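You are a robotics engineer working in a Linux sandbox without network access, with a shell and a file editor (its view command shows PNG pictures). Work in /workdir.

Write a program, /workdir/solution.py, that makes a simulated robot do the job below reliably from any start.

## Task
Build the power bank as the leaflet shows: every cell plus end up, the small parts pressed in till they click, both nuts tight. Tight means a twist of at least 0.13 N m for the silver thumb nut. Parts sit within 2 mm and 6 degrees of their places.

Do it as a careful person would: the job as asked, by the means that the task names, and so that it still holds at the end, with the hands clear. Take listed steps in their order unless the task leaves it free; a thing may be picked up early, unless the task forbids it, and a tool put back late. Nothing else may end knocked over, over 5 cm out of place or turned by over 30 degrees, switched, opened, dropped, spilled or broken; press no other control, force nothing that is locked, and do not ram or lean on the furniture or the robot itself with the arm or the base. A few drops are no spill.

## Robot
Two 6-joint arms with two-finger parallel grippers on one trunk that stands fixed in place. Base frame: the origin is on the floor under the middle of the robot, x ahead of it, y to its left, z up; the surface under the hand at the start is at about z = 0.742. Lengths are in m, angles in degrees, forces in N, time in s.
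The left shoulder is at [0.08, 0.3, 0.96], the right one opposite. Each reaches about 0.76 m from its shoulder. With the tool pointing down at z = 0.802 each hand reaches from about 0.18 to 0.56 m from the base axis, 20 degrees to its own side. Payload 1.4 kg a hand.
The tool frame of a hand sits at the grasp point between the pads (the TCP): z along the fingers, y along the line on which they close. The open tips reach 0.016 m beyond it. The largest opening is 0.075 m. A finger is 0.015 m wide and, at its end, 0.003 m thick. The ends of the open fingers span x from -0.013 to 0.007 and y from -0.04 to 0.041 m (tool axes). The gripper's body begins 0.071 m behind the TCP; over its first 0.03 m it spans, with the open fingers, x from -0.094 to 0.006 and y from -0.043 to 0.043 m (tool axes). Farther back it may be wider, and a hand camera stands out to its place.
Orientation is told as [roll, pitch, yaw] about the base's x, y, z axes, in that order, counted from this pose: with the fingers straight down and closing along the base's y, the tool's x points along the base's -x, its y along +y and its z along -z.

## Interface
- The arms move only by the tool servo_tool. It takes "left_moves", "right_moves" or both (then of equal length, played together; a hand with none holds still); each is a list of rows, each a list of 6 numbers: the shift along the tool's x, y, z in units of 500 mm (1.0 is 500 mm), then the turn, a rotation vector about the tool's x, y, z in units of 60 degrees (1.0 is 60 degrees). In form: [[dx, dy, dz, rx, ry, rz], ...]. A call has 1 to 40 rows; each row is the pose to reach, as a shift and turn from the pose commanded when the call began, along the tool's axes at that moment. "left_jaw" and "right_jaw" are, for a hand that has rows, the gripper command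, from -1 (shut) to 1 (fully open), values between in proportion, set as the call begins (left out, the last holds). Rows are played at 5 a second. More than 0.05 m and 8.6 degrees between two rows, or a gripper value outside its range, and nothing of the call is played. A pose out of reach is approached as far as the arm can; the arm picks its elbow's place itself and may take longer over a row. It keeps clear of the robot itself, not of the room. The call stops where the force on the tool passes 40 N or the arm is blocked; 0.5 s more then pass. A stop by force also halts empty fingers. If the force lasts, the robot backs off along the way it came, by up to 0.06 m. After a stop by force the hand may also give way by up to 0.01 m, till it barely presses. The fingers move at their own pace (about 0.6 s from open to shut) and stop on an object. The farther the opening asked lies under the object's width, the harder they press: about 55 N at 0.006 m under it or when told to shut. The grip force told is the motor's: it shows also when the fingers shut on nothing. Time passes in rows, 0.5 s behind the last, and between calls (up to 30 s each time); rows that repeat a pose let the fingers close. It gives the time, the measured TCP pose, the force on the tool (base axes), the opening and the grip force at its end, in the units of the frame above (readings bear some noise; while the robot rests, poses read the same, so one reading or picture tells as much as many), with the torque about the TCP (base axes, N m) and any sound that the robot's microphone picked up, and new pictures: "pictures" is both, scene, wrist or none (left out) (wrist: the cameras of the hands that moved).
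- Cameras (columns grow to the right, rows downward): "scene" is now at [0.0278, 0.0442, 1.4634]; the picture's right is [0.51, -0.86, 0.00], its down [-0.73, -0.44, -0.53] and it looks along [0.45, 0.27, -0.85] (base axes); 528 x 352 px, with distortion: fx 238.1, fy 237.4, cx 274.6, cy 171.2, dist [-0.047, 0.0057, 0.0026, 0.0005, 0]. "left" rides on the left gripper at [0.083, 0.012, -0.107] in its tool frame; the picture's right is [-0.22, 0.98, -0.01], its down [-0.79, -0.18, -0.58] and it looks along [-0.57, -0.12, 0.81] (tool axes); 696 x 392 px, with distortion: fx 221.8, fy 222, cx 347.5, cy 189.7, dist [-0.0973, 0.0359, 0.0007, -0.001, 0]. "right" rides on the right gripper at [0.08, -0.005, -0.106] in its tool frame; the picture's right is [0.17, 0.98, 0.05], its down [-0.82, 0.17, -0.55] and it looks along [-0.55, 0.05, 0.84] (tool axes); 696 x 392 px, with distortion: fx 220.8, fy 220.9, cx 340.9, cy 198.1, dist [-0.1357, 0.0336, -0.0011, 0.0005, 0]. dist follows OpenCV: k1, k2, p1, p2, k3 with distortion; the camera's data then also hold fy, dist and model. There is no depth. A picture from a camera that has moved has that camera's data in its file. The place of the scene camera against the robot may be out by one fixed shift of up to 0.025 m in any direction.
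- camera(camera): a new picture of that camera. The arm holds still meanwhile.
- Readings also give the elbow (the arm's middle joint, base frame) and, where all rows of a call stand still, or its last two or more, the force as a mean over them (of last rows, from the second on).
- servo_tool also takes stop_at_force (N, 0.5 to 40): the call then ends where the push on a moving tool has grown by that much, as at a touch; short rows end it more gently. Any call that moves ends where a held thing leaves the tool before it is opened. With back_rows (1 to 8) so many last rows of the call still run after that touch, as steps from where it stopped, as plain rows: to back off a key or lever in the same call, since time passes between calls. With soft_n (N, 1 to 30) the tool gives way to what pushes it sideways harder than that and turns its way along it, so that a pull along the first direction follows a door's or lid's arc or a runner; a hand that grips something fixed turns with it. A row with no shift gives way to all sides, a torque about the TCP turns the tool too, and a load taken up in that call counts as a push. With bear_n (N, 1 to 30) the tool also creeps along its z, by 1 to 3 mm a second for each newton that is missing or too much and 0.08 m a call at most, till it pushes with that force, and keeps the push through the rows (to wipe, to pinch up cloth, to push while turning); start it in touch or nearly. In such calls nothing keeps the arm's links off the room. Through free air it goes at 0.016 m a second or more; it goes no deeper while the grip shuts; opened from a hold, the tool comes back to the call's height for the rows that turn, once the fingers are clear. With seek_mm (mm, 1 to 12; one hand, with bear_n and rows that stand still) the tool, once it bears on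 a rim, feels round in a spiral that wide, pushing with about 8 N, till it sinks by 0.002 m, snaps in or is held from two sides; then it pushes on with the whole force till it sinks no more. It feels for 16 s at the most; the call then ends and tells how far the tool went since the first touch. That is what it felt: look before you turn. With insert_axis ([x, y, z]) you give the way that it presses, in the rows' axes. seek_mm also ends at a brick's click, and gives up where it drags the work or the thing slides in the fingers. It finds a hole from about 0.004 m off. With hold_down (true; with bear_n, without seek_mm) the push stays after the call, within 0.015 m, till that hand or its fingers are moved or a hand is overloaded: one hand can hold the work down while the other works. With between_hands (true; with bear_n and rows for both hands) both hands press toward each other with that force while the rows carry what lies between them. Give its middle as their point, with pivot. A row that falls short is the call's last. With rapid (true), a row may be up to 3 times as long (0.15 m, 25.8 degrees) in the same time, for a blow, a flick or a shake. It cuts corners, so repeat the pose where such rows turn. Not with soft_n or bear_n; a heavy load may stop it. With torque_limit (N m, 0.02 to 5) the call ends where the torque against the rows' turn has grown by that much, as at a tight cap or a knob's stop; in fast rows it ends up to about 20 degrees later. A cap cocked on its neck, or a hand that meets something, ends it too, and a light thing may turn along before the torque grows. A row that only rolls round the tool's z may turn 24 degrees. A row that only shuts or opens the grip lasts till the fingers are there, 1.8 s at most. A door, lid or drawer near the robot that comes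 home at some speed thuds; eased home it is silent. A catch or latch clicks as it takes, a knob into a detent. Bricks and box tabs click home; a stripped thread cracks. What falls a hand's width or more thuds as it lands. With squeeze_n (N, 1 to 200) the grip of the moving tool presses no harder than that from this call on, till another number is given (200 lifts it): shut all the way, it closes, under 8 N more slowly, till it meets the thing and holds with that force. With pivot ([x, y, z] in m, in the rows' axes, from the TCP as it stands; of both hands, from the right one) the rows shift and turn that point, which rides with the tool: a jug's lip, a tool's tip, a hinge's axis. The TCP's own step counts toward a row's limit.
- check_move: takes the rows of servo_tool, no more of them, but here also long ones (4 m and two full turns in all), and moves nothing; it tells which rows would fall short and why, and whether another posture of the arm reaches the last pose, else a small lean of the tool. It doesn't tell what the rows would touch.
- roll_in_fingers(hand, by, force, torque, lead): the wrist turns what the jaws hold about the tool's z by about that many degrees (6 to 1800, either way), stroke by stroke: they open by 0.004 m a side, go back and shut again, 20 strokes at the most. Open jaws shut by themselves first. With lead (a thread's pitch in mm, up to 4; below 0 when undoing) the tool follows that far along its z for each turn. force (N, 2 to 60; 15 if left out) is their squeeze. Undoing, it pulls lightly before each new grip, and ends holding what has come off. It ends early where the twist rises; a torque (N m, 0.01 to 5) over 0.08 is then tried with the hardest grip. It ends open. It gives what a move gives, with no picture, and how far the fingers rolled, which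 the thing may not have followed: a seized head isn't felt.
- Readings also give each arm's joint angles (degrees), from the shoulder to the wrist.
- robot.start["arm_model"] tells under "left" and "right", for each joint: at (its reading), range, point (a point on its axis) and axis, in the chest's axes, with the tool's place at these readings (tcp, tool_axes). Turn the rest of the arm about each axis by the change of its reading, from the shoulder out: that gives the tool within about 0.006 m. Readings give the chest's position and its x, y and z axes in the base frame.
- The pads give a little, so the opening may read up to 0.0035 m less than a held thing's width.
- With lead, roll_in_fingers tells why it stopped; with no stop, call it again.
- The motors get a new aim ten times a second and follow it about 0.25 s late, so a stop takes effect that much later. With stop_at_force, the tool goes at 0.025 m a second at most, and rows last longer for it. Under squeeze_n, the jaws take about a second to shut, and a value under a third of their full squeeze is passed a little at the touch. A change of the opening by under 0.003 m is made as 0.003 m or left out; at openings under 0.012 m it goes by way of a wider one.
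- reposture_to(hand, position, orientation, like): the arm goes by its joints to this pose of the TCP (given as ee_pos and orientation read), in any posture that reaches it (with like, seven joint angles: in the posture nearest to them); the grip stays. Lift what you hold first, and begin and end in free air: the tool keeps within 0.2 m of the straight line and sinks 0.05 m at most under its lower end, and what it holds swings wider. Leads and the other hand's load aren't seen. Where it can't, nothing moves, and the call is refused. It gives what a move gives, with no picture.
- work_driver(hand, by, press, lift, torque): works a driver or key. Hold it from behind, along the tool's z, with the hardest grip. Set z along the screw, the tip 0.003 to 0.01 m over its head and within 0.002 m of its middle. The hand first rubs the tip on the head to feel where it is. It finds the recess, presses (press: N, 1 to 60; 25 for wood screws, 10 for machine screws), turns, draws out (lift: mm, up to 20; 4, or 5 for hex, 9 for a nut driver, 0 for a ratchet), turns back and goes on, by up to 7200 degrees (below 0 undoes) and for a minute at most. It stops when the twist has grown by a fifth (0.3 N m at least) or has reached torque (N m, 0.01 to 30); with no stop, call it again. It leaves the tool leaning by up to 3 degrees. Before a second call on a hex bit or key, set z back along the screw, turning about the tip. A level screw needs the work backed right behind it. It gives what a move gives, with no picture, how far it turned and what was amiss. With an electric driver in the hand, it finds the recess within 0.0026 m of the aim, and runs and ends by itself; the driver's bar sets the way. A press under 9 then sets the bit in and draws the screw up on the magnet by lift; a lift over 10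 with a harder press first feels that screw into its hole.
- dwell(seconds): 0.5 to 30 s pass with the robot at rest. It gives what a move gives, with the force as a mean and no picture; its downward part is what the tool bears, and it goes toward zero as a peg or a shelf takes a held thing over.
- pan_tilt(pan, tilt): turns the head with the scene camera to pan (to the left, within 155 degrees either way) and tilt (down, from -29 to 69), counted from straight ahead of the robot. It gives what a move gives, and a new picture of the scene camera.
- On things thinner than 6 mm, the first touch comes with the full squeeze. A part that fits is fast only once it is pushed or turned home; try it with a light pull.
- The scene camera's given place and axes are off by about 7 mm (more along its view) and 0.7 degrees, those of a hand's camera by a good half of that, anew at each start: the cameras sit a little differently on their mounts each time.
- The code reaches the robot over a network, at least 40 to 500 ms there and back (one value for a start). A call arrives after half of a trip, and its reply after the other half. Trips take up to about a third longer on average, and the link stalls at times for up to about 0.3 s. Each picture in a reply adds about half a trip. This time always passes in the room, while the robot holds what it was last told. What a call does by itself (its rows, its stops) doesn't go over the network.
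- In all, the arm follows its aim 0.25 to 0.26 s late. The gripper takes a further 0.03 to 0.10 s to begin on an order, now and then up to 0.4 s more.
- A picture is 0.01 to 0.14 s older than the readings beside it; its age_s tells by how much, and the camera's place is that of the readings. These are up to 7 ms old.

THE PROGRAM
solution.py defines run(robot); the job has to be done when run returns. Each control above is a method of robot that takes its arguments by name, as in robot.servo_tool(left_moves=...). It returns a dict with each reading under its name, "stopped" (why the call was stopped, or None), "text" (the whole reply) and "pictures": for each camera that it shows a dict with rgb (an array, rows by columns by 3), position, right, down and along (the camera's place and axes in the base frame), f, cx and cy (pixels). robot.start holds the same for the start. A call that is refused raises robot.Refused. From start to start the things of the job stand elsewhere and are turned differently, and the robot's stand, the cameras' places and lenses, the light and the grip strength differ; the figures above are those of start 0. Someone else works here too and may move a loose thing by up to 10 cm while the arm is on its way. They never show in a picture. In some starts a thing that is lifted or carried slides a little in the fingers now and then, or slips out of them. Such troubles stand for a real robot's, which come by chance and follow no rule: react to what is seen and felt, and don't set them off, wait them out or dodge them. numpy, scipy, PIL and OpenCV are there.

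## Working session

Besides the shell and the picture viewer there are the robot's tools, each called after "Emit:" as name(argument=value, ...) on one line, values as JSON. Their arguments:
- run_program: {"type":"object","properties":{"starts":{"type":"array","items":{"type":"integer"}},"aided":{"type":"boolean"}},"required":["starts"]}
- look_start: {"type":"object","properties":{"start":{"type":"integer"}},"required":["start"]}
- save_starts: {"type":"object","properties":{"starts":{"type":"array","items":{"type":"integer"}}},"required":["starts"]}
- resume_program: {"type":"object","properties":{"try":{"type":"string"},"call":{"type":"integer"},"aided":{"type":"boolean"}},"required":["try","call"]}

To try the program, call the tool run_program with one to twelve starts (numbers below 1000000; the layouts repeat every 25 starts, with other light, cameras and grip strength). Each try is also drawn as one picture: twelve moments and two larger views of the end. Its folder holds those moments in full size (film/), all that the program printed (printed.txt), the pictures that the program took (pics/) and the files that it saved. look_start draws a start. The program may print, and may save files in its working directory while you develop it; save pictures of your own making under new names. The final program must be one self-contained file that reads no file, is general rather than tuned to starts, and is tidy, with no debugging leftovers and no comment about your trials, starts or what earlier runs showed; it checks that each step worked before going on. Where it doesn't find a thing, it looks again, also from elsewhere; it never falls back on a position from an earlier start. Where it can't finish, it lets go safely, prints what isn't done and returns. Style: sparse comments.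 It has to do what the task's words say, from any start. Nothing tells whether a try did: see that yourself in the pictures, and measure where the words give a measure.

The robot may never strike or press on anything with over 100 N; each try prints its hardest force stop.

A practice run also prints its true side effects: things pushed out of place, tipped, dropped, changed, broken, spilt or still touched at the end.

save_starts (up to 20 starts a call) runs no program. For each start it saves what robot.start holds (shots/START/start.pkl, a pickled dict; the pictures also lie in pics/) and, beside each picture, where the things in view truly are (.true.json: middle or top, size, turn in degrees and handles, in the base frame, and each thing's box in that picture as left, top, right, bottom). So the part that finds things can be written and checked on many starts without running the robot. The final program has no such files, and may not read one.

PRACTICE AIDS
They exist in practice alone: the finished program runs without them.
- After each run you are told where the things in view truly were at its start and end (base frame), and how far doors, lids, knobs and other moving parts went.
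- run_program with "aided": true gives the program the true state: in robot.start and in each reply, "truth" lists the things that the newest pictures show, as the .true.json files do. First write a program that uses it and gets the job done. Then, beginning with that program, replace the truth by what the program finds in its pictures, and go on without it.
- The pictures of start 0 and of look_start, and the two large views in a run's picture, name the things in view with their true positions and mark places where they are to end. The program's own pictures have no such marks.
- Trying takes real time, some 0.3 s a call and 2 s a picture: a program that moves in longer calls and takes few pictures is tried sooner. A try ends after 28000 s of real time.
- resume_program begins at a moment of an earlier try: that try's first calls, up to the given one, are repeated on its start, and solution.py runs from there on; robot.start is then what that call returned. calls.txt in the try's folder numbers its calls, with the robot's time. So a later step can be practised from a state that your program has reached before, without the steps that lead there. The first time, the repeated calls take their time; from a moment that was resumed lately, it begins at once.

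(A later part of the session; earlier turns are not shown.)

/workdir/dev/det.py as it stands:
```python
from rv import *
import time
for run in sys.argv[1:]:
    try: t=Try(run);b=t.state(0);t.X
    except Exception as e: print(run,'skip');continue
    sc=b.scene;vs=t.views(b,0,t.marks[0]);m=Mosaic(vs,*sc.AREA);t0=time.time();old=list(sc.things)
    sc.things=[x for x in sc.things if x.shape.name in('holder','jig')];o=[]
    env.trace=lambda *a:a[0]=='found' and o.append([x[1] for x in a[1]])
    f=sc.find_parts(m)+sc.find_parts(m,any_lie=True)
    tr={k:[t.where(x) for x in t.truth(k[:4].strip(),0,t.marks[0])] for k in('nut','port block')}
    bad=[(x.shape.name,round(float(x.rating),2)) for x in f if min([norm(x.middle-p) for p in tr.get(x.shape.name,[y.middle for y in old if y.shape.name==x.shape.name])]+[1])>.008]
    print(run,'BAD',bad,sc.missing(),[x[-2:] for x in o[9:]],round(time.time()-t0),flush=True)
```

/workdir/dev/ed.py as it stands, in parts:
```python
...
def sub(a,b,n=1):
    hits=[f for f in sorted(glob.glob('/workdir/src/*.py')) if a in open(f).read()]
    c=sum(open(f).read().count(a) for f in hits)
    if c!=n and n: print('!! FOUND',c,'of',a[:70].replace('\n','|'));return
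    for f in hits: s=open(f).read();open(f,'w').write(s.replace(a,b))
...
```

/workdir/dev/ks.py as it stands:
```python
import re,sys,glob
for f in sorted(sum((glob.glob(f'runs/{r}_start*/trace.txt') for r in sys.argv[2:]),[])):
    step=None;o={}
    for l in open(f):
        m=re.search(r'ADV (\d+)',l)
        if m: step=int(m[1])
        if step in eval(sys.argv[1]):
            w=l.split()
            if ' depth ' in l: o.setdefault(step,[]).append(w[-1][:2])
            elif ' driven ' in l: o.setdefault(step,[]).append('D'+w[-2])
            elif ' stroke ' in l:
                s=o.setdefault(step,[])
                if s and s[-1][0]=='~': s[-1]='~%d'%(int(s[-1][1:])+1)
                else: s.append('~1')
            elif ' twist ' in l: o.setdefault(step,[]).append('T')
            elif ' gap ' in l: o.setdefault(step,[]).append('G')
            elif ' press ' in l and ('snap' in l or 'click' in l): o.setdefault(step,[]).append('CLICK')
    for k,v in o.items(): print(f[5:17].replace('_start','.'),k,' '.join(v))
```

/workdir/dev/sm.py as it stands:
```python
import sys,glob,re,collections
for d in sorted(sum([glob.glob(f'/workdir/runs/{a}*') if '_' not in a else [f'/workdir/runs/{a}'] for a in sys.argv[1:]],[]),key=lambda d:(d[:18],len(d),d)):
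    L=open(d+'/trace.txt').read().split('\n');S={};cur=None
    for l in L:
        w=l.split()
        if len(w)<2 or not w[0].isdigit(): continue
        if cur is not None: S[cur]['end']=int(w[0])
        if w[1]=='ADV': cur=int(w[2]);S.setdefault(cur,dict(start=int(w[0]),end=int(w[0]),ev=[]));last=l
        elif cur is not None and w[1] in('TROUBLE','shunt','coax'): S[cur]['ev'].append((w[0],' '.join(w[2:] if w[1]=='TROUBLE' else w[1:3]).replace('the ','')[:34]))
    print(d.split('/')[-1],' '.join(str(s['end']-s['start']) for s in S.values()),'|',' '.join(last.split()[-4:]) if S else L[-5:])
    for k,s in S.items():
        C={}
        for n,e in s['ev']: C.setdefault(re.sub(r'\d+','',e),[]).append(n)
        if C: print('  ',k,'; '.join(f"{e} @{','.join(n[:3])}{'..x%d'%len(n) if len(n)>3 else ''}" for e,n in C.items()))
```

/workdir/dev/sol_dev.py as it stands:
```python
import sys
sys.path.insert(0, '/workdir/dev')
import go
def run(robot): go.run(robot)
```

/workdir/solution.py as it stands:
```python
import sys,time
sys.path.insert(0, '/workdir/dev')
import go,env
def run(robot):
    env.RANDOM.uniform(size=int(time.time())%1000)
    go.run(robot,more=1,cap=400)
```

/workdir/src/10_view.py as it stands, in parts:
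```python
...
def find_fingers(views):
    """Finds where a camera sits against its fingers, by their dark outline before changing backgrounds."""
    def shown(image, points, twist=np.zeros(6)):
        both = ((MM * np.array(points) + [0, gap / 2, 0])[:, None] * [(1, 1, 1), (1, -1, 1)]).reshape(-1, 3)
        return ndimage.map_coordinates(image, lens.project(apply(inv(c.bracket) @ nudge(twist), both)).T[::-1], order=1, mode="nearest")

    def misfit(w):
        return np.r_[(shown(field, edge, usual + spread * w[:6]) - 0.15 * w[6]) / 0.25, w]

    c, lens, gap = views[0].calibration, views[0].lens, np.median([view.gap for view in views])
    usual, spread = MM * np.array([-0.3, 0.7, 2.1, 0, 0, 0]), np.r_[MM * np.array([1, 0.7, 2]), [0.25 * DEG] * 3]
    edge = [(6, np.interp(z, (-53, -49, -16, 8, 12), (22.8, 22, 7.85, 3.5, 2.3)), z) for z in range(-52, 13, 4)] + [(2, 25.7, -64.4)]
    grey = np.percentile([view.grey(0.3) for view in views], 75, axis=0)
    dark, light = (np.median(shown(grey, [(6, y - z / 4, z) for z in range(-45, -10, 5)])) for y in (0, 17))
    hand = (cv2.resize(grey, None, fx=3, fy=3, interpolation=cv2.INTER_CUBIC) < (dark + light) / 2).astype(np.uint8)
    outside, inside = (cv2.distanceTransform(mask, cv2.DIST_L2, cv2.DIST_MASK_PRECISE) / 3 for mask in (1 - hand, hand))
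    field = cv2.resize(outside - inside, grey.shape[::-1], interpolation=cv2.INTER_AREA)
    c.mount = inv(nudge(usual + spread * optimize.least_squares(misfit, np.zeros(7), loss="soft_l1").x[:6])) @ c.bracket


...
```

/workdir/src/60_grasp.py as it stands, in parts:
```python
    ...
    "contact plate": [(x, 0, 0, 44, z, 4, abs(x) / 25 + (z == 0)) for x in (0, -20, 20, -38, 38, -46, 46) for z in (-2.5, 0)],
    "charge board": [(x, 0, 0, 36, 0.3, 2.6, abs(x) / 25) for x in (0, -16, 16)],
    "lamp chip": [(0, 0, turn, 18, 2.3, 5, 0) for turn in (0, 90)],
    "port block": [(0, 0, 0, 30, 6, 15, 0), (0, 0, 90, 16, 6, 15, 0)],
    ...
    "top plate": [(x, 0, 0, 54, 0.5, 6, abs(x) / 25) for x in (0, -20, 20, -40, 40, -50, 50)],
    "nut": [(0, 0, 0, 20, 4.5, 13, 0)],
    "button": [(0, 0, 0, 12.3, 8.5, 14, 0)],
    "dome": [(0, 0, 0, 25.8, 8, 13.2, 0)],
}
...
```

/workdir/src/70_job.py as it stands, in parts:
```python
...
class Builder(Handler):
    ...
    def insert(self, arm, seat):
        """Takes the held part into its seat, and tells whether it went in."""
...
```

```bash
cd /workdir; sed -n 190,215p src/05_shape.py; grep -n "riser" src/*.py | cut -c1-200; grep -n "def gripper_balls" -A10 src/05_shape.py
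```

```text
    sleeve = shapes["sleeve"].rim(70, 116, 54).rim(70, 112, 49.6, weight=0.5).rim(0, 116, 54)
    for x, y in corners((-57.6, -26.6), (57.6, 26.6)):
        sleeve.line((x, y, 0), (x, y, 70))
    for side in (-1, 1):
        sleeve.solid(0, 70, 114, 2, (0, 26 * side)).solid(0, 70, 2, 52, (57 * side, 0))
    sleeve.paint("teal", (-50, -17, 17, 50), (-26, 26), (10, 35, 60))
    top = shapes["top plate"].block(0, 6, 116.1, 54.1, weights=(1, 0, 1))
    top.rim(6, 7.5, at=BUTTON_AT).rim(6, 20.3, at=LAMP_AT).rim(6, 19.2, 33.4, at=PORT_AT)
    top.paint("black", (-52, -38, -24, 40, 52), (-21, -10, 10, 21), [4])
    for at in STUDS:
        top.rim(6, 4.8, at=at)
    nut = shapes["nut"].block(3.6, 12.6, 19.8, weights=(1, 0.3, 0.3)).block(0, 3.6, 15, weights=(0.5, 0.2, 1))
    nut.rim(13, 4.7, weight=2).rim(0, 4.7, weight=2)
    nut.paint("white", (-4.5, 4.5), (-4.5, 4.5), (0, 12.5)).paint("dim", [0], [0], (0, 13))
    button = shapes["button"].block(6, 14, 12.3, weights=(1, 1, 0.7)).block(0, 6, 7.2, weights=(0, 1, 1))
    button.paint("red", (-3.5, 3.5), (-3.5, 3.5), (8, 12)).paint("red", (-1.5, 1.5), (-1.5, 1.5), [2])
    dome = shapes["dome"].block(6, 13.2, 25.8, weights=(0.8, 1, 0.8)).block(0, 6, 19.4, weights=(0, 1, 1)).cap(13.2, 18.3, 25.8)
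    dome.paint("white", (-7, 0, 7), (-7, 0, 7), [12]).paint("white", (-5, 5), (-5, 5), [3])
    for name, angles in LIES.items():
        shapes[name].lies += list(rot(0, DEG * np.array(angles)))
    for shape in port, sleeve:
        shape.lies.append(rot(1, 90 * DEG))
    nut.plainness, dome.plainness, port.plainness = 0.7, 0.85, 0.85
    return shapes


src/30_scene.py:124:        self.things, self.risers, self.mistaken = [], [], []
src/30_scene.py:159:        for thing in self.things + self.boards + self.risers:
src/30_scene.py:167:        for thing in {*self.things, *self.boards, *self.risers} - {skip}:
src/30_scene.py:173:        """Places on the bare table and on the risers where the thing may be set down."""
src/30_scene.py:178:        places += [riser.T[:3, 3] for riser in self.risers if min(riser.radius / thing.radius, 1) > 0.3
src/30_scene.py:179:                   and self.clearance(moved(riser.T, np.zeros((1, 4))), [thing, riser], False, 1) > 0.02]
src/30_scene.py:183:        """Notes the bare table about the work, the risers, and where unknown things lie."""
src/30_scene.py:190:        self.risers = [Thing(Shape("riser").solid(-9, 0, *1.15 * thing.shape.bounds()[1, :2] / MM), thing.T)
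src/60_grasp.py:499:        start, skip, options, best = thing.T, [thing, *self.scene.risers[:0 if small else None]], [], (bound, None, None, None)
278:def gripper_balls(gap):
279-    spacings = MM * np.array([20, 20, 25] + 2 * [4, 7, 12, 14, 16, 18])
280-    balls = [cover(hull, spacing, 0.4 * spacing - 1.6 * MM) for hull, spacing in zip(hand_hulls(gap), spacings)]
281-    return np.concatenate(balls + [[(0.02, 0, -0.135, 0.03), (0.06, 0, -0.135, 0.03)]])
282-
283-
284-def moved(T, balls):
285-    return np.c_[apply(T, balls[:, :3]), balls[:, 3]]
286-
287-
288-def hull_planes(hulls):
```

```bash
cd /workdir && python - <<'E'
import sys;sys.path.insert(0,'dev')
from ed import *
sub("- 0.15 * w[6]) / 0.25, w]","- 0.5 * w[6]) / 0.25, w]")
sub("MM * np.array([-0.3, 0.7, 2.1, 0, 0, 0]), np.r_[MM * np.array([1, 0.7, 2])","MM * np.array([-0.3, 0.7, 0.8, 0, 0, 0]), np.r_[MM * np.array([1, 0.7, 5])")
sub("edge = [(6, np.interp(z, (-53, -49, -16, 8, 12), (22.8, 22, 7.85, 3.5, 2.3)), z) for z in range(-52, 13, 4)] + [(2, 25.7, -64.4)]",
    "edge = [(6, np.interp(z, (-51.7, -47.7, -14.7, 9.3, 13.3), (22.8, 22, 7.85, 3.5, 2.3)), z) for z in np.arange(-50.7, 14, 4)]\n    edge.append((2, 25.7, -63.1))")
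sub('''[(x, 0, 0, 36, 0.3, 2.6, abs(x) / 25) for x in (0, -16, 16)]''','''[(x, 0, 0, 36, z, 2.6, abs(x) / 25 + (z == 0)) for x in (0, -16, 16) for z in (-0.8, 0)]''')
sub("(0, 0, turn, 18, 2.3, 5, 0)","(0, 0, turn, 18, 1.7, 5, 0)")
sub("(0, 0, 0, 20, 4.5, 13, 0)","(0, 0, 0, 20, 3.8, 13, 0)")
sub("(0, 0, 0, 12.3, 8.5, 14, 0)","(0, 0, 0, 12.3, 7.8, 14, 0)")
sub("(0, 0, 0, 25.8, 8, 13.2, 0)","(0, 0, 0, 25.8, 7.5, 13.2, 0)")
E
grep -n "def find_fingers" -A22 src/10_view.py; cat /tmp/smoke.py | head -40; dev/r < /tmp/smoke.py | tail -20; python dev/det.py 049.212 049.223 | cut -c1-200
```

```text
146:def find_fingers(views):
147-    """Finds where a camera sits against its fingers, by their dark outline before changing backgrounds."""
148-    def shown(image, points, twist=np.zeros(6)):
149-        both = ((MM * np.array(points) + [0, gap / 2, 0])[:, None] * [(1, 1, 1), (1, -1, 1)]).reshape(-1, 3)
150-        return ndimage.map_coordinates(image, lens.project(apply(inv(c.bracket) @ nudge(twist), both)).T[::-1], order=1, mode="nearest")
151-
152-    def misfit(w):
153-        return np.r_[(shown(field, edge, usual + spread * w[:6]) - 0.5 * w[6]) / 0.25, w]
154-
155-    c, lens, gap = views[0].calibration, views[0].lens, np.median([view.gap for view in views])
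156-    usual, spread = MM * np.array([-0.3, 0.7, 0.8, 0, 0, 0]), np.r_[MM * np.array([1, 0.7, 5]), [0.25 * DEG] * 3]
157-    edge = [(6, np.interp(z, (-51.7, -47.7, -14.7, 9.3, 13.3), (22.8, 22, 7.85, 3.5, 2.3)), z) for z in np.arange(-50.7, 14, 4)]
158-    edge.append((2, 25.7, -63.1))
159-    grey = np.percentile([view.grey(0.3) for view in views], 75, axis=0)
160-    dark, light = (np.median(shown(grey, [(6, y - z / 4, z) for z in range(-45, -10, 5)])) for y in (0, 17))
161-    hand = (cv2.resize(grey, None, fx=3, fy=3, interpolation=cv2.INTER_CUBIC) < (dark + light) / 2).astype(np.uint8)
162-    outside, inside = (cv2.distanceTransform(mask, cv2.DIST_L2, cv2.DIST_MASK_PRECISE) / 3 for mask in (1 - hand, hand))
163-    field = cv2.resize(outside - inside, grey.shape[::-1], interpolation=cv2.INTER_AREA)
164-    c.mount = inv(nudge(usual + spread * optimize.least_squares(misfit, np.zeros(7), loss="soft_l1").x[:6])) @ c.bracket
165-
166-
167-def balance_white(views, level):
168-    grid = np.array(list(itertools.product(np.arange(0.3, 0.65, 0.01), np.arange(-0.4, 0.55, 0.01), [level])))
from rv import *
import fake
def mk(run,call):
    r=fake.Fake();t=Try(run);b=state(f'{t.dir}/st/{max(m for m in t.marks if m<=call)}.pkl',r);r.bind(b);b.__class__=Builder;b.setbacks=0
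    b.confirm=lambda *a,**k:None;b.gauge=lambda *a,**k:None
    return r,b
loud('plan','coax','make way','miss','trim','gap','twist','shunt')
r,b=mk('048.206',933)
try: b.fetch(Seat(STEPS[13],b.scene))
except Trouble as e: print('T',e)
r,b=mk('048.204',470)
try: b.fetch(Seat(STEPS[7],b.scene))
except Trouble as e: print('T',e)
r,b=mk('048.217',950);s=Seat(STEPS[14],b.scene);n=next(filter(s.holds,b.scene.loose('nut')));loud('twist','stroke');r.width=.018
a,p=b.choose_stroke(n);print(a.side,len(p),(a.joints(n.T@p)[:,2]/DEG).round())
loud('x');print(b.screw(n,s,.002),r.n)
for run,st in (('049.209',10),('049.221',16),('049.221',9),('049.221',14)):
    L=open(Try(run).dir+'/trace.txt').read().split('\n');n=[int(l.split()[0]) for l in L if f'ADV {st} ' in l][1]
    r,b=mk(run,n);s=b.seat;a=next(a for a in b.arms if a.held);r.width=a.width;loud('depth')
    b.travel(a,a.joints(s.at(s.hover)@inv(a.grip)));b.look(a)
    for k in (0,1): print(run,n,b.enter(a,s,*s.mouths[0],k))
   miss [ 0.37  0.05 -0.01] 0.2 0
  gap 17.5 18.2
right 33 [56. 58. 59. 61. 62. 63. 65. 66. 67. 68. 69. 70. 70. 71. 71. 71. 71. 71. 71. 71. 70. 70. 69. 68. 67. 66. 65. 63. 62. 60. 59. 58. 56.]
False 1487
   depth [-0.86  1.08 -4.45  0.32  0.36 -0.  ] [0 0 0] stir
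049.209 713 True
   depth [-10.04  14.02 -31.93   3.86   3.18   0.42] [0 0 0] hook
049.209 713 True
   depth [-13.24  -7.81 -20.58  -2.23   3.42   0.29] [0 0 0] hook
049.221 1204 False
   depth [ -1.76  -2.22 -10.38  -1.18   0.89   0.01] [0 0 0] seek
049.221 1204 True
   depth [-0.58 -1.22 -4.49 -0.57  0.25  0.  ] [0 0 0] stir
049.221 727 True
   depth [ -8.46 -12.24 -21.35  -3.08   2.14   0.06] [0 0 0] hook
049.221 727 True
   depth [ -2.45   0.78 -10.17   0.4    1.4    0.01] [0 0 0] seek
049.221 995 True
   depth [ -2.45   0.78 -10.17   0.4    1.4    0.01] [0 0 0] seek
049.221 995 True
049.212 BAD [] {} [[66, 22], [51, 14], [31, 27]] 40
049.223 BAD [] {} [[58, 21], [61, 11], [45, 22]] 34
```

```bash
cd /workdir && cp dev/sol_dev.py solution.py && rm -rf /tmp/src053 && cp -r src /tmp/src053 && df -h /workdir | tail -1
```

```text
/dev/vda        252G   20G   62G  25% /
```

Emit:
run_program(starts=[300,301,303,304,306,307,309,310,315,319,320,323], aided=true)

```text
start 300: the program ran to its end; ended at 2722 s after 1061 calls; force stops 0; side effects: none; picture: runs/053_start300/film.png
truly, at the start (base frame, m): pink round cell middle [0.352, 0.479, 0.772], turned -164.0 degrees; pink round cell middle [0.628, 0.405, 0.772], turned -110.0 degrees; pink round cell middle [0.41, 0.459, 0.777], turned -52.0 degrees; pink round cell middle [0.336, 0.253, 0.772], turned -50.0 degrees; green round cell middle [0.456, 0.472, 0.777], turned -120.0 degrees; green round cell middle [0.527, 0.318, 0.772], turned 95.0 degrees; green round cell middle [0.273, 0.509, 0.772], turned 155.0 degrees; green round cell middle [0.423, 0.414, 0.777], turned -56.0 degrees; teal case sleeve middle [0.583, 0.472, 0.775], turned -2.0 degrees; yellow contact plate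 middle [0.574, 0.048, 0.756], turned -74.0 degrees; black top plate middle [0.616, 0.225, 0.755], turned -63.0 degrees; blue charge board middle [0.503, 0.068, 0.756], turned 88.0 degrees; white port block middle [0.703, 0.037, 0.749], turned -147.0 degrees; square lamp chip middle [0.522, -0.065, 0.756], turned 122.0 degrees; silver thumb nut middle [0.388, 0.141, 0.748], turned 63.0 degrees; silver thumb nut middle [0.366, 0.198, 0.748], turned -158.0 degrees
truly, at the end (base frame, m): teal case sleeve middle [0.458, 0.223, 0.797], turned -86.0 degrees; black top plate middle [0.458, 0.224, 0.833], turned -86.0 degrees; white port block middle [0.46, 0.2, 0.829], turned -86.0 degrees; silver thumb nut middle [0.455, 0.269, 0.842], turned -109.0 degrees; silver thumb nut middle [0.461, 0.177, 0.842], turned -29.0 degrees; white lamp dome middle [0.458, 0.225, 0.839], turned -141.0 degrees; red push button middle [0.456, 0.248, 0.837], turned 40.0 degrees; black rubber bed middle [0.451, -0.325, 0.756], turned 133.0 degrees; gold phone body middle [0.516, -0.263, 0.758], turned 133.0 degrees; wooden cell block middle [0.439, 0.443, 0.75], turned -74.0 degrees; grey parts mat middle [0.516, -0.263, 0.748], turned -137.0 degrees; new phone screen middle [0.582, -0.202, 0.755], turned 133.0 degrees; black cell base middle [0.458, 0.223, 0.796], turned -86.0 degrees
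built 18

start 301: the program ran to its end; ended at 3063 s after 909 calls; force stops 0; side effects: pb mat was pushed out of place; picture: runs/053_start301/film.png
truly, at the start (base frame, m): pink round cell middle [0.494, 0.647, 0.767], turned -4.0 degrees; pink round cell middle [0.465, 0.513, 0.772], turned -152.0 degrees; pink round cell middle [0.278, 0.578, 0.767], turned 40.0 degrees; pink round cell middle [0.357, 0.46, 0.767], turned 89.0 degrees; green round cell middle [0.468, 0.565, 0.772], turned 55.0 degrees; green round cell middle [0.463, 0.462, 0.772], turned -17.0 degrees; green round cell middle [0.419, 0.697, 0.767], turned -106.0 degrees; green round cell middle [0.28, 0.476, 0.767], turned 109.0 degrees; teal case sleeve middle [0.294, 0.339, 0.769], turned 36.0 degrees; yellow contact plate middle [0.649, 0.172, 0.748], turned 86.0 degrees; black top plate middle [0.549, 0.352, 0.748], turned -98.0 degrees; blue charge board middle [0.576, 0.189, 0.748], turned 105.0 degrees; white port block middle [0.339, 0.158, 0.741], turned -108.0 degrees; square lamp chip middle [0.59, 0.061, 0.748], turned 70.0 degrees; silver thumb nut middle [0.335, 0.253, 0.74], turned -35.0 degrees; silver thumb nut middle [0.255, 0.097, 0.74], turned -56.0 degrees
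truly, at the end (base frame, m): pink round cell middle [0.474, 0.31, 0.779], turned 23.0 degrees; pink round cell middle [0.47, 0.331, 0.779], turned 115.0 degrees; green round cell middle [0.444, 0.348, 0.779], turned 90.0 degrees; green round cell middle [0.44, 0.369, 0.779], turned -62.0 degrees; green round cell middle [0.448, 0.327, 0.779], turned -101.0 degrees; green round cell middle [0.453, 0.306, 0.779], turned 165.0 degrees; teal case sleeve middle [0.294, 0.339, 0.769], turned 36.0 degrees; yellow contact plate middle [0.456, 0.339, 0.816], turned -78.0 degrees; black top plate middle [0.552, 0.353, 0.748], turned -100.0 degrees; blue charge board middle [0.463, 0.214, 0.736], turned 27.0 degrees; white port block middle [0.339, 0.158, 0.741], turned -108.0 degrees; square lamp chip middle [0.441, 0.158, 0.743], turned -6.0 degrees; silver thumb nut middle [0.335, 0.253, 0.74], turned -35.0 degrees; silver thumb nut middle [0.255, 0.097, 0.74], turned -56.0 degrees; red push button middle [0.431, 0.057, 0.741], turned -84.0 degrees; wooden cell block middle [0.44, 0.541, 0.742], turned -92.0 degrees
FAIL 9 charge board no hand can take the charge board

start 303: the program ran to its end; ended at 4205 s after 1540 calls; force stops 0; side effects: none; picture: runs/053_start303/film.png
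truly, at the start (base frame, m): pink round cell middle [0.544, 0.504, 0.782], turned -107.0 degrees; pink round cell middle [0.536, 0.28, 0.787], turned 163.0 degrees; pink round cell middle [0.331, 0.328, 0.782], turned 155.0 degrees; pink round cell middle [0.418, 0.228, 0.757], turned -86.0 degrees; green round cell middle [0.531, 0.386, 0.787], turned 33.0 degrees; green round cell middle [0.534, 0.333, 0.787], turned 89.0 degrees; green round cell middle [0.414, 0.485, 0.782], turned 17.0 degrees; green round cell middle [0.287, 0.263, 0.782], turned -122.0 degrees; teal case sleeve middle [0.64, 0.391, 0.784], turned -97.0 degrees; yellow contact plate middle [0.614, -0.047, 0.761], turned 91.0 degrees; black top plate middle [0.622, 0.21, 0.762], turned -90.0 degrees; blue charge board middle [0.544, -0.015, 0.761], turned 86.0 degrees; white port block middle [0.353, 0.077, 0.755], turned -72.0 degrees; square lamp chip middle [0.553, -0.157, 0.761], turned -106.0 degrees; silver thumb nut middle [0.667, -0.002, 0.754], turned -139.0 degrees; silver thumb nut middle [0.395, 0.139, 0.754], turned 143.0 degrees
truly, at the end (base frame, m): teal case sleeve middle [0.504, 0.139, 0.809], turned 90.0 degrees; black top plate middle [0.504, 0.139, 0.849], turned -89.0 degrees; white port block middle [0.504, 0.114, 0.844], turned -91.0 degrees; silver thumb nut middle [0.685, -0.023, 0.757], turned -27.0 degrees; silver thumb nut middle [0.504, 0.191, 0.859], turned 107.0 degrees; white lamp dome middle [0.218, 0.104, 0.757], turned -49.0 degrees; red push button middle [0.323, 0.081, 0.755], turned -38.0 degrees; gold phone body middle [0.531, -0.344, 0.762], turned -179.0 degrees; grey parts mat middle [0.531, -0.344, 0.753], turned -89.0 degrees; wooden cell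 block middle [0.491, 0.356, 0.756], turned -88.0 degrees; new phone screen middle [0.53, -0.247, 0.76], turned -179.0 degrees; black rubber bed middle [0.532, -0.44, 0.761], turned -179.0 degrees; black cell base middle [0.504, 0.139, 0.807], turned -90.0 degrees
FAIL 15 nut the right arm fell short

start 304: the program ran to its end; ended at 3843 s after 1489 calls; force stops 0; side effects: none; picture: runs/053_start304/film.png
truly, at the start (base frame, m): pink round cell middle [0.6, 0.214, 0.782], turned -169.0 degrees; pink round cell middle [0.651, -0.011, 0.782], turned 152.0 degrees; pink round cell middle [0.482, 0.115, 0.787], turned 6.0 degrees; pink round cell middle [0.481, 0.064, 0.787], turned 17.0 degrees; green round cell middle [0.533, 0.114, 0.787], turned -135.0 degrees; green round cell middle [0.531, 0.012, 0.787], turned -148.0 degrees; green round cell middle [0.433, 0.228, 0.782], turned 53.0 degrees; green round cell middle [0.48, 0.013, 0.787], turned -75.0 degrees; teal case sleeve middle [0.727, 0.078, 0.784], turned -124.0 degrees; yellow contact plate middle [0.572, -0.308, 0.762], turned 95.0 degrees; black top plate middle [0.604, -0.107, 0.764], turned 94.0 degrees; blue charge board middle [0.507, -0.258, 0.762], turned -109.0 degrees; white port block middle [0.303, -0.194, 0.757], turned -57.0 degrees; square lamp chip middle [0.468, -0.391, 0.762], turned 81.0 degrees; silver thumb nut middle [0.503, -0.367, 0.759], turned -155.0 degrees; silver thumb nut middle [0.353, -0.388, 0.756], turned 53.0 degrees
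truly, at the end (base frame, m): teal case sleeve middle [0.505, -0.099, 0.809], turned -105.0 degrees; black top plate middle [0.505, -0.1, 0.847], turned -104.0 degrees; white port block middle [0.5, -0.123, 0.844], turned -104.0 degrees; silver thumb nut middle [0.518, -0.051, 0.857], turned -10.0 degrees; silver thumb nut middle [0.493, -0.147, 0.857], turned -85.0 degrees; white lamp dome middle [0.506, -0.098, 0.854], turned 169.0 degrees; red push button middle [0.512, -0.074, 0.852], turned -71.0 degrees; new phone screen middle [0.429, -0.478, 0.762], turned 165.0 degrees; gold phone body middle [0.404, -0.572, 0.764], turned 165.0 degrees; grey parts mat middle [0.404, -0.572, 0.755], turned -105.0 degrees; blue parts mat middle [0.503, -0.315, 0.754], turned -105.0 degrees; black rubber bed middle [0.38, -0.666, 0.763], turned 165.0 degrees; wooden cell block middle [0.506, 0.089, 0.758], turned -91.0 degrees; black cell base middle [0.505, -0.099, 0.807], turned -105.0 degrees
built 18

start 306: the program ran to its end; ended at 3721 s after 1301 calls; force stops 0; side effects: none; picture: runs/053_start306/film.png
truly, at the start (base frame, m): pink round cell middle [0.478, 0.394, 0.781], turned 12.0 degrees; pink round cell middle [0.431, 0.395, 0.781], turned 27.0 degrees; pink round cell middle [0.429, 0.301, 0.781], turned 78.0 degrees; pink round cell middle [0.461, 0.194, 0.776], turned -85.0 degrees; green round cell middle [0.477, 0.347, 0.781], turned -38.0 degrees; green round cell middle [0.43, 0.348, 0.781], turned 71.0 degrees; green round cell middle [0.476, 0.301, 0.781], turned 63.0 degrees; green round cell middle [0.476, 0.254, 0.781], turned 156.0 degrees; teal case sleeve middle [0.593, 0.325, 0.779], turned 98.0 degrees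; yellow contact plate middle [0.686, -0.089, 0.761], turned 102.0 degrees; black top plate middle [0.651, 0.104, 0.761], turned 100.0 degrees; blue charge board middle [0.608, -0.073, 0.761], turned 85.0 degrees; white port block middle [0.417, -0.034, 0.753], turned -38.0 degrees; square lamp chip middle [0.629, -0.199, 0.761], turned 97.0 degrees; silver thumb nut middle [0.438, 0.091, 0.752], turned 61.0 degrees; silver thumb nut middle [0.761, -0.055, 0.752], turned 102.0 degrees
truly, at the end (base frame, m): teal case sleeve middle [0.534, 0.086, 0.801], turned 102.0 degrees; black top plate middle [0.534, 0.086, 0.837], turned -78.0 degrees; white port block middle [0.539, 0.063, 0.832], turned -79.0 degrees; silver thumb nut middle [0.525, 0.131, 0.846], turned -2.0 degrees; silver thumb nut middle [0.757, -0.067, 0.755], turned 161.0 degrees; white lamp dome middle [0.483, -0.131, 0.755], turned 29.0 degrees; red push button middle [0.457, 0.023, 0.753], turned 60.0 degrees; wooden cell block middle [0.448, 0.325, 0.754], turned -91.0 degrees; new phone screen middle [0.631, -0.295, 0.759], turned -169.0 degrees; gold phone body middle [0.649, -0.39, 0.762], turned -169.0 degrees; grey parts mat middle [0.649, -0.39, 0.752], turned -79.0 degrees
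FAIL 15 nut the nut has moved

start 307: the program ran to its end; ended at 3776 s after 1366 calls; force stops 0; side effects: none; picture: runs/053_start307/film.png
truly, at the start (base frame, m): pink round cell middle [0.608, 0.293, 0.765], turned -163.0 degrees; pink round cell middle [0.438, 0.25, 0.77], turned -92.0 degrees; pink round cell middle [0.431, 0.203, 0.77], turned -125.0 degrees; pink round cell middle [0.423, 0.156, 0.77], turned -24.0 degrees; green round cell middle [0.576, 0.189, 0.765], turned -45.0 degrees; green round cell middle [0.47, 0.148, 0.77], turned -120.0 degrees; green round cell middle [0.488, 0.363, 0.765], turned -51.0 degrees; green round cell middle [0.478, 0.195, 0.77], turned -63.0 degrees; teal case sleeve middle [0.65, 0.205, 0.768], turned -75.0 degrees; yellow contact plate middle [0.616, -0.176, 0.748], turned -134.0 degrees; black top plate middle [0.654, 0.034, 0.748], turned -87.0 degrees; blue charge board middle [0.555, -0.131, 0.748], turned -117.0 degrees; white port block middle [0.546, -0.276, 0.746], turned 161.0 degrees; square lamp chip middle [0.51, -0.267, 0.748], turned 50.0 degrees; silver thumb nut middle [0.352, -0.191, 0.74], turned -117.0 degrees; silver thumb nut middle [0.334, 0.035, 0.74], turned 165.0 degrees
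truly, at the end (base frame, m): teal case sleeve middle [0.504, 0.037, 0.791], turned -96.0 degrees; black top plate middle [0.505, 0.038, 0.827], turned -96.0 degrees; white port block middle [0.501, 0.014, 0.823], turned -96.0 degrees; silver thumb nut middle [0.501, -0.251, 0.747], turned -177.0 degrees; silver thumb nut middle [0.51, 0.084, 0.836], turned 175.0 degrees; white lamp dome middle [0.309, -0.081, 0.743], turned 40.0 degrees; red push button middle [0.523, -0.201, 0.745], turned -62.0 degrees; gold phone body middle [0.473, -0.447, 0.749], turned 157.0 degrees; new phone screen middle [0.508, -0.364, 0.747], turned 157.0 degrees; grey parts mat middle [0.473, -0.447, 0.74], turned -113.0 degrees; black rubber bed middle [0.437, -0.531, 0.748], turned 157.0 degrees; wooden cell block middle [0.456, 0.224, 0.742], turned -99.0 degrees; blue parts mat middle [0.549, -0.187, 0.74], turned -106.0 degrees
FAIL 15 nut the nut was not what it seemed

start 309: the program ran to its end; ended at 5369 s after 1751 calls; force stops 0; side effects: none; picture: runs/053_start309/film.png
truly, at the start (base frame, m): pink round cell middle [0.525, 0.222, 0.786], turned -123.0 degrees; pink round cell middle [0.469, 0.182, 0.786], turned -51.0 degrees; pink round cell middle [0.509, 0.126, 0.786], turned -77.0 degrees; pink round cell middle [0.461, 0.134, 0.786], turned -76.0 degrees; green round cell middle [0.485, 0.279, 0.786], turned -57.0 degrees; green round cell middle [0.477, 0.231, 0.786], turned -121.0 degrees; green round cell middle [0.534, 0.271, 0.786], turned -111.0 degrees; green round cell middle [0.517, 0.174, 0.786], turned -91.0 degrees; teal case sleeve middle [0.616, 0.159, 0.783], turned 69.0 degrees; yellow contact plate middle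 [0.601, -0.233, 0.764], turned -83.0 degrees; black top plate middle [0.639, -0.052, 0.763], turned 66.0 degrees; blue charge board middle [0.539, -0.188, 0.764], turned 92.0 degrees; white port block middle [0.305, -0.169, 0.756], turned -148.0 degrees; square lamp chip middle [0.506, -0.322, 0.764], turned 80.0 degrees; silver thumb nut middle [0.486, -0.334, 0.76], turned -35.0 degrees; silver thumb nut middle [0.402, -0.08, 0.755], turned -14.0 degrees
truly, at the end (base frame, m): teal case sleeve middle [0.537, -0.015, 0.807], turned -104.0 degrees; black top plate middle [0.537, -0.015, 0.844], turned -103.0 degrees; white port block middle [0.532, -0.038, 0.839], turned -104.0 degrees; silver thumb nut middle [0.548, 0.031, 0.853], turned 41.0 degrees; silver thumb nut middle [0.526, -0.062, 0.853], turned -172.0 degrees; white lamp dome middle [0.744, -0.281, 0.758], turned -161.0 degrees; red push button middle [0.544, 0.009, 0.854], turned 118.0 degrees; new phone screen middle [0.467, -0.398, 0.761], turned 166.0 degrees; gold phone body middle [0.445, -0.49, 0.764], turned 166.0 degrees; grey parts mat middle [0.445, -0.49, 0.754], turned -104.0 degrees; black rubber bed middle [0.422, -0.583, 0.762], turned 166.0 degrees; blue parts mat middle [0.535, -0.243, 0.755], turned -105.0 degrees; wooden cell block middle [0.48, 0.198, 0.757], turned -106.0 degrees
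CAP 16

start 310: the program ran to its end; ended at 4746 s after 1719 calls; force stops 0; side effects: none; picture: runs/053_start310/film.png
truly, at the start (base frame, m): pink round cell middle [0.523, 0.34, 0.78], turned -34.0 degrees; pink round cell middle [0.493, 0.303, 0.78], turned -143.0 degrees; pink round cell middle [0.597, 0.28, 0.78], turned -156.0 degrees; pink round cell middle [0.53, 0.273, 0.78], turned -83.0 degrees; green round cell middle [0.487, 0.37, 0.78], turned -31.0 degrees; green round cell middle [0.56, 0.31, 0.78], turned -18.0 degrees; green round cell middle [0.305, 0.287, 0.776], turned 53.0 degrees; green round cell middle [0.567, 0.244, 0.78], turned 11.0 degrees; teal case sleeve middle [0.467, 0.496, 0.778], turned -156.0 degrees; yellow contact plate middle [0.648, -0.065, 0.758], turned 112.0 degrees; black top plate middle [0.613, 0.131, 0.758], turned 87.0 degrees; blue charge board middle [0.573, -0.032, 0.758], turned 90.0 degrees; white port block middle [0.394, 0.102, 0.752], turned -67.0 degrees; square lamp chip middle [0.575, -0.183, 0.758], turned -91.0 degrees; silver thumb nut middle [0.516, -0.128, 0.755], turned 11.0 degrees; silver thumb nut middle [0.428, -0.281, 0.751], turned -144.0 degrees
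truly, at the end (base frame, m): teal case sleeve middle [0.539, 0.121, 0.805], turned 47.0 degrees; black top plate middle [0.544, 0.115, 0.84], turned -132.0 degrees; white port block middle [0.528, 0.099, 0.835], turned -133.0 degrees; silver thumb nut middle [0.49, 0.138, 0.759], turned -55.0 degrees; silver thumb nut middle [0.475, 0.271, 0.755], turned -57.0 degrees; white lamp dome middle [0.716, -0.031, 0.754], turned 18.0 degrees; red push button middle [0.506, -0.081, 0.755], turned -38.0 degrees; wooden cell block middle [0.513, 0.308, 0.753], turned -39.0 degrees; new phone screen middle [0.603, -0.291, 0.757], turned -173.0 degrees; gold phone body middle [0.614, -0.38, 0.759], turned -173.0 degrees; grey parts mat middle [0.614, -0.38, 0.75], turned -83.0 degrees; black rubber bed middle [0.626, -0.468, 0.758], turned -173.0 degrees; blue parts mat middle [0.582, -0.095, 0.75], turned -86.0 degrees
FAIL 14 nut the nut was not caught well

start 315: the program ran to its end; ended at 4326 s after 1504 calls; force stops 0; side effects: none; picture: runs/053_start315/film.png
truly, at the start (base frame, m): pink round cell middle [0.562, 0.275, 0.78], turned 83.0 degrees; pink round cell middle [0.446, 0.188, 0.784], turned 77.0 degrees; pink round cell middle [0.491, 0.24, 0.784], turned 156.0 degrees; pink round cell middle [0.45, 0.14, 0.784], turned -92.0 degrees; green round cell middle [0.443, 0.236, 0.784], turned -71.0 degrees; green round cell middle [0.498, 0.144, 0.784], turned -102.0 degrees; green round cell middle [0.439, 0.285, 0.784], turned 122.0 degrees; green round cell middle [0.495, 0.192, 0.784], turned 85.0 degrees; teal case sleeve middle [0.586, 0.132, 0.782], turned 43.0 degrees; yellow contact plate middle [0.536, -0.205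, 0.761], turned 87.0 degrees; black top plate middle [0.656, -0.007, 0.762], turned 68.0 degrees; blue charge board middle [0.469, -0.162, 0.761], turned 72.0 degrees; white port block middle [0.367, -0.002, 0.756], turned -40.0 degrees; square lamp chip middle [0.456, -0.309, 0.761], turned -110.0 degrees; silver thumb nut middle [0.308, -0.386, 0.755], turned 17.0 degrees; silver thumb nut middle [0.555, -0.316, 0.758], turned 31.0 degrees
truly, at the end (base frame, m): teal case sleeve middle [0.505, -0.014, 0.805], turned 81.0 degrees; black top plate middle [0.505, -0.015, 0.842], turned -99.0 degrees; white port block middle [0.501, -0.037, 0.837], turned 81.0 degrees; silver thumb nut middle [0.498, -0.061, 0.851], turned -114.0 degrees; silver thumb nut middle [0.512, 0.033, 0.851], turned -37.0 degrees; white lamp dome middle [0.505, -0.013, 0.848], turned 177.0 degrees; red push button middle [0.508, 0.01, 0.846], turned 71.0 degrees; new phone screen middle [0.469, -0.398, 0.761], turned 171.0 degrees; gold phone body middle [0.454, -0.494, 0.763], turned 171.0 degrees; grey parts mat middle [0.454, -0.494, 0.754], turned -99.0 degrees; wooden cell block middle [0.46, 0.215, 0.756], turned -86.0 degrees; black rubber bed middle [0.439, -0.59, 0.761], turned 171.0 degrees; blue parts mat middle [0.474, -0.225, 0.753], turned -93.0 degrees
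built 18

start 319: the program ran to its end; ended at 2603 s after 962 calls; force stops 0; side effects: none; picture: runs/053_start319/film.png
truly, at the start (base frame, m): pink round cell middle [0.573, 0.448, 0.763], turned 47.0 degrees; pink round cell middle [0.387, 0.525, 0.768], turned 100.0 degrees; pink round cell middle [0.397, 0.478, 0.768], turned 87.0 degrees; pink round cell middle [0.554, 0.355, 0.763], turned 158.0 degrees; green round cell middle [0.443, 0.489, 0.768], turned 23.0 degrees; green round cell middle [0.454, 0.442, 0.768], turned -125.0 degrees; green round cell middle [0.464, 0.396, 0.768], turned -146.0 degrees; green round cell middle [0.407, 0.432, 0.768], turned 60.0 degrees; teal case sleeve middle [0.321, 0.302, 0.766], turned 98.0 degrees; yellow contact plate middle [0.617, 0.058, 0.747], turned 104.0 degrees; black top plate middle [0.588, 0.242, 0.747], turned -75.0 degrees; blue charge board middle [0.55, 0.077, 0.747], turned -73.0 degrees; white port block middle [0.691, 0.053, 0.741], turned 101.0 degrees; square lamp chip middle [0.561, -0.061, 0.747], turned 64.0 degrees; silver thumb nut middle [0.393, 0.189, 0.739], turned -169.0 degrees; silver thumb nut middle [0.413, 0.08, 0.739], turned 23.0 degrees
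truly, at the end (base frame, m): pink round cell middle [0.509, 0.218, 0.775], turned 100.0 degrees; green round cell middle [0.485, 0.276, 0.775], turned 77.0 degrees; green round cell middle [0.487, 0.256, 0.775], turned -35.0 degrees; green round cell middle [0.489, 0.217, 0.775], turned -166.0 degrees; green round cell middle [0.488, 0.236, 0.775], turned 128.0 degrees; teal case sleeve middle [0.321, 0.302, 0.766], turned 98.0 degrees; yellow contact plate middle [0.497, 0.246, 0.808], turned -86.0 degrees; black top plate middle [0.588, 0.242, 0.747], turned -75.0 degrees; blue charge board middle [0.497, 0.246, 0.812], turned -86.0 degrees; white port block middle [0.681, 0.06, 0.747], turned 45.0 degrees; square lamp chip middle [0.497, 0.248, 0.815], turned 5.0 degrees; silver thumb nut middle [0.393, 0.189, 0.739], turned -169.0 degrees; silver thumb nut middle [0.413, 0.08, 0.739], turned 23.0 degrees; white lamp dome middle [0.491, -0.063, 0.745], turned -122.0 degrees; red push button middle [0.526, -0.018, 0.743], turned -12.0 degrees; wooden cell block middle [0.426, 0.461, 0.74], turned -77.0 degrees
FAIL 11 port block the port block was not caught well

start 320: the program ran to its end; ended at 4836 s after 1564 calls; force stops 0; side effects: none; picture: runs/053_start320/film.png
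truly, at the start (base frame, m): pink round cell middle [0.566, 0.239, 0.771], turned 180.0 degrees; pink round cell middle [0.569, 0.192, 0.771], turned 22.0 degrees; pink round cell middle [0.519, 0.236, 0.771], turned 2.0 degrees; pink round cell middle [0.455, 0.035, 0.766], turned -163.0 degrees; green round cell middle [0.563, 0.286, 0.771], turned -138.0 degrees; green round cell middle [0.591, 0.082, 0.766], turned 84.0 degrees; green round cell middle [0.602, 0.364, 0.766], turned -139.0 degrees; green round cell middle [0.522, 0.189, 0.771], turned 98.0 degrees; teal case sleeve middle [0.509, 0.395, 0.769], turned -100.0 degrees; yellow contact plate middle [0.652, -0.182, 0.75], turned 78.0 degrees; black top plate middle [0.656, 0.049, 0.75], turned 77.0 degrees; blue charge board middle [0.575, -0.156, 0.75], turned 101.0 degrees; white port block middle [0.501, -0.151, 0.747], turned 33.0 degrees; square lamp chip middle [0.598, -0.296, 0.75], turned -86.0 degrees; silver thumb nut middle [0.684, -0.267, 0.746], turned -163.0 degrees; silver thumb nut middle [0.377, -0.152, 0.742], turned 84.0 degrees
truly, at the end (base frame, m): teal case sleeve middle [0.542, -0.004, 0.791], turned 90.0 degrees; black top plate middle [0.542, -0.004, 0.827], turned -89.0 degrees; white port block middle [0.541, -0.026, 0.822], turned 90.0 degrees; silver thumb nut middle [0.542, -0.05, 0.836], turned -89.0 degrees; silver thumb nut middle [0.541, 0.042, 0.836], turned 118.0 degrees; white lamp dome middle [0.542, -0.003, 0.833], turned 146.0 degrees; red push button middle [0.542, 0.02, 0.831], turned -25.0 degrees; black rubber bed middle [0.492, -0.537, 0.75], turned 130.0 degrees; gold phone body middle [0.563, -0.477, 0.751], turned 130.0 degrees; grey parts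 mat middle [0.563, -0.477, 0.742], turned -140.0 degrees; wooden cell block middle [0.541, 0.214, 0.744], turned -86.0 degrees; new phone screen middle [0.635, -0.417, 0.749], turned 130.0 degrees; blue parts mat middle [0.595, -0.213, 0.742], turned -80.0 degrees
built 18

start 323: the program ran to its end; ended at 3790 s after 1390 calls; force stops 0; side effects: none; picture: runs/053_start323/film.png
truly, at the start (base frame, m): pink round cell middle [0.457, 0.419, 0.781], turned -36.0 degrees; pink round cell middle [0.502, 0.436, 0.781], turned -38.0 degrees; pink round cell middle [0.474, 0.373, 0.781], turned -105.0 degrees; pink round cell middle [0.537, 0.345, 0.781], turned -87.0 degrees; green round cell middle [0.509, 0.282, 0.781], turned 118.0 degrees; green round cell middle [0.451, 0.209, 0.777], turned 60.0 degrees; green round cell middle [0.52, 0.391, 0.781], turned -79.0 degrees; green round cell middle [0.357, 0.238, 0.777], turned -91.0 degrees; teal case sleeve middle [0.661, 0.301, 0.779], turned -100.0 degrees; yellow contact plate middle [0.639, -0.079, 0.759], turned -69.0 degrees; black top plate middle [0.681, 0.142, 0.758], turned 75.0 degrees; blue charge board middle [0.571, -0.051, 0.759], turned 115.0 degrees; white port block middle [0.438, 0.088, 0.752], turned -24.0 degrees; square lamp chip middle [0.573, -0.191, 0.759], turned -64.0 degrees; silver thumb nut middle [0.727, -0.187, 0.751], turned 13.0 degrees; silver thumb nut middle [0.473, -0.01, 0.751], turned 171.0 degrees
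truly, at the end (base frame, m): teal case sleeve middle [0.54, 0.107, 0.802], turned 95.0 degrees; black top plate middle [0.54, 0.107, 0.84], turned -84.0 degrees; blue charge board middle [0.54, 0.107, 0.827], turned -85.0 degrees; white port block middle [0.543, 0.083, 0.835], turned 95.0 degrees; silver thumb nut middle [0.545, 0.059, 0.849], turned -4.0 degrees; silver thumb nut middle [0.536, 0.154, 0.849], turned 5.0 degrees; white lamp dome middle [0.54, 0.109, 0.846], turned -73.0 degrees; red push button middle [0.537, 0.132, 0.844], turned 101.0 degrees; wooden cell block middle [0.504, 0.359, 0.753], turned -69.0 degrees; gold phone body middle [0.598, -0.375, 0.759], turned 180.0 degrees; new phone screen middle [0.599, -0.28, 0.757], turned 180.0 degrees; grey parts mat middle [0.598, -0.375, 0.75], turned -90.0 degrees; black rubber bed middle [0.598, -0.47, 0.757], turned 180.0 degrees
built 18
```

```bash
cd /workdir; python dev/sm.py 053 | cut -c1-260; python dev/ks.py '(9,10,11,16,17)' 053 | cut -c1-150
```

```text
053_start300 63 40 38 38 37 42 36 73 33 42 56 58 48 38 86 182 53 53 | t 2713 cpu 152
   11 coax port @543
053_start301 51 64 41 64 52 55 37 39 128 333 | t 3015 cpu 312
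   9 charge board is no longer where it @580; top plate was not what it seemed @601,658; lamp chip was not what it seemed @609; port block was not what it seemed @623; dome was not what it seemed @748,777,869..x4; button was not what it seemed @767; no hand ca
053_start303 99 42 88 77 59 95 117 88 76 58 97 65 71 46 141 276 | t 4168 cpu 367
   2 pink cell has moved @190
   3 shunt pink @274
   4 green cell has moved @355
   5 green cell has moved @414
   7 green cell has moved @625
   8 shunt contact @710
   9 shunt charge @786
   10 shunt lamp @844
   14 nut has moved @1128,1191
   15 nut has moved @1266; coax nut @1273; nut was not what it seemed @1292,1312,1330; shunt dome @1384,1441,1478..x5; shunt button @1410,1513; right arm fell short @1538
053_start304 168 176 59 49 51 82 44 50 32 31 45 33 219 51 145 95 46 68 | t 3832 cpu 215
   5 green cell slipped out of fingers @561
   12 sleeve was not caught well @894; hand does not get to sleeve @931,979; shunt sleeve @931,1009; sleeve has moved @935,947; coax sleeve @979
   13 shunt top @1084
   16 right arm fell short @1404
053_start306 77 50 57 47 70 42 53 44 78 72 45 34 91 85 115 296 | t 3691 cpu 335
   8 coax contact @485; shunt contact @511
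   9 shunt charge @563
   13 shunt top @805
   15 coax nut @1005,1129,1152; nut was not what it seemed @1024,1039,1058..x4; shunt nut @1114,1295; hand does not get to nut @1129; nut was not caught well @1244; nut has moved @1298
053_start307 180 72 58 40 42 41 71 33 42 29 50 35 80 39 105 404 | t 3626 cpu 355
   15 nut is not to be seen in its place @1012; nut was not what it seemed @1029,1084,1103..x7
053_start309 88 53 54 41 90 83 61 59 56 43 49 64 197 125 222 262 159 | t 5352 cpu 378
   0 dome was not what it seemed @52
   1 pink cell has moved @137
   2 pink cell has moved @190
   4 green cell has moved @284,293
   5 green cell has moved @374
   6 green cell has moved @458
   9 right arm fell short @644
   12 shunt sleeve @786; sleeve was not caught well @826,852
   13 shunt top @983,1000; hand does not get to top plate @1000
   16 shunt button @1592; coax button @1619; button was not what it seemed @1642
053_start310 77 38 47 79 256 56 49 79 146 65 50 32 49 55 595 | t 4636 cpu 404
   0 nut was not what it seemed @62
   5 green cell has moved @546,556
   7 green cell slipped out of fingers @657; nut was not what it seemed @681
   8 shunt contact @726,763,810; contact plate was not caught well @738,788; nut was not what it seemed @763,810
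   9 shunt charge @872
   13 shunt top @1068
   14 left arm fell short @1142; nut is not to be seen in its place @1412,1583; nut was not what it seemed @1431,1436,1500..x6; shunt nut @1663; nut was not caught well @1673
053_start315 68 44 48 46 58 62 64 65 49 148 45 74 64 59 156 228 136 45 | t 4315 cpu 212
   7 green cell has moved @438
   9 charge board was not caught well @571,601
   13 shunt top @880; top plate has moved @901
053_start319 58 41 40 64 75 44 56 115 32 36 48 308 | t 2509 cpu 405
   4 green cell slipped out of fingers @259
   7 shunt green @423,458
   11 no hand can take port block @654; coax port @661,699; port block was not what it seemed @679,749; shunt port @718,768,829..x4; port block was not caught well @730,778,853..x4
053_start320 73 95 102 67 62 49 61 61 85 35 56 38 52 92 289 199 51 52 | t 4818 cpu 196
   1 pink cell slipped out of fingers @133
   8 shunt contact @615
   13 coax top @881; shunt top @902
053_start323 55 39 72 59 67 74 37 42 82 113 56 37 67 92 111 220 66 56 | t 3779 cpu 320
   8 contact plate was not caught well @500
   9 shunt charge @572; charge board has moved @606; coax charge @616
   13 coax top @845; shunt top @867
   15 coax nut @1048; shunt nut @1066
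053.300 9 G st CLICK
053.300 10 G st CLICK
053.300 11 G st CLICK
053.300 16 G ho D1.2 CLICK
053.300 17 G ho D1.2 CLICK
053.303 9 G G st CLICK
053.303 10 G G st CLICK
053.303 11 G st D4.2 ho CLICK
053.304 9 G st CLICK
053.304 10 G st CLICK
053.304 11 G st CLICK
053.304 16 G ho D1.0 CLICK
053.304 17 G ho D1.1 CLICK
053.306 9 G G st CLICK
053.306 10 G st
053.306 11 G st CLICK
053.307 9 G st CLICK
053.307 10 G st
053.307 11 G st
053.309 9 G st CLICK
053.309 10 G st CLICK
053.309 11 G st D4.3 ho CLICK
053.309 16 G G ho se se se D1.1 ho se se se D1.1
053.310 9 G G st CLICK
053.310 10 G st CLICK
053.310 11 G st CLICK
053.315 9 G G G st CLICK
053.315 10 G st CLICK
053.315 11 G st ho D5.3 st CLICK
053.315 16 G ho D0.9 G D0.8 G D0.8 CLICK
053.315 17 G ho D1.1 CLICK
053.319 9 G st CLICK
053.319 10 G st
053.319 11 G G G G
053.320 9 G st CLICK
053.320 10 G st CLICK
053.320 11 G st CLICK
053.320 16 G ho D1.7 CLICK
053.320 17 G ho D1.7 CLICK
053.323 9 G G st CLICK
053.323 10 G st
053.323 11 G st CLICK
053.323 16 G ho D1.1 CLICK
053.323 17 G ho D1.9 CLICK
```

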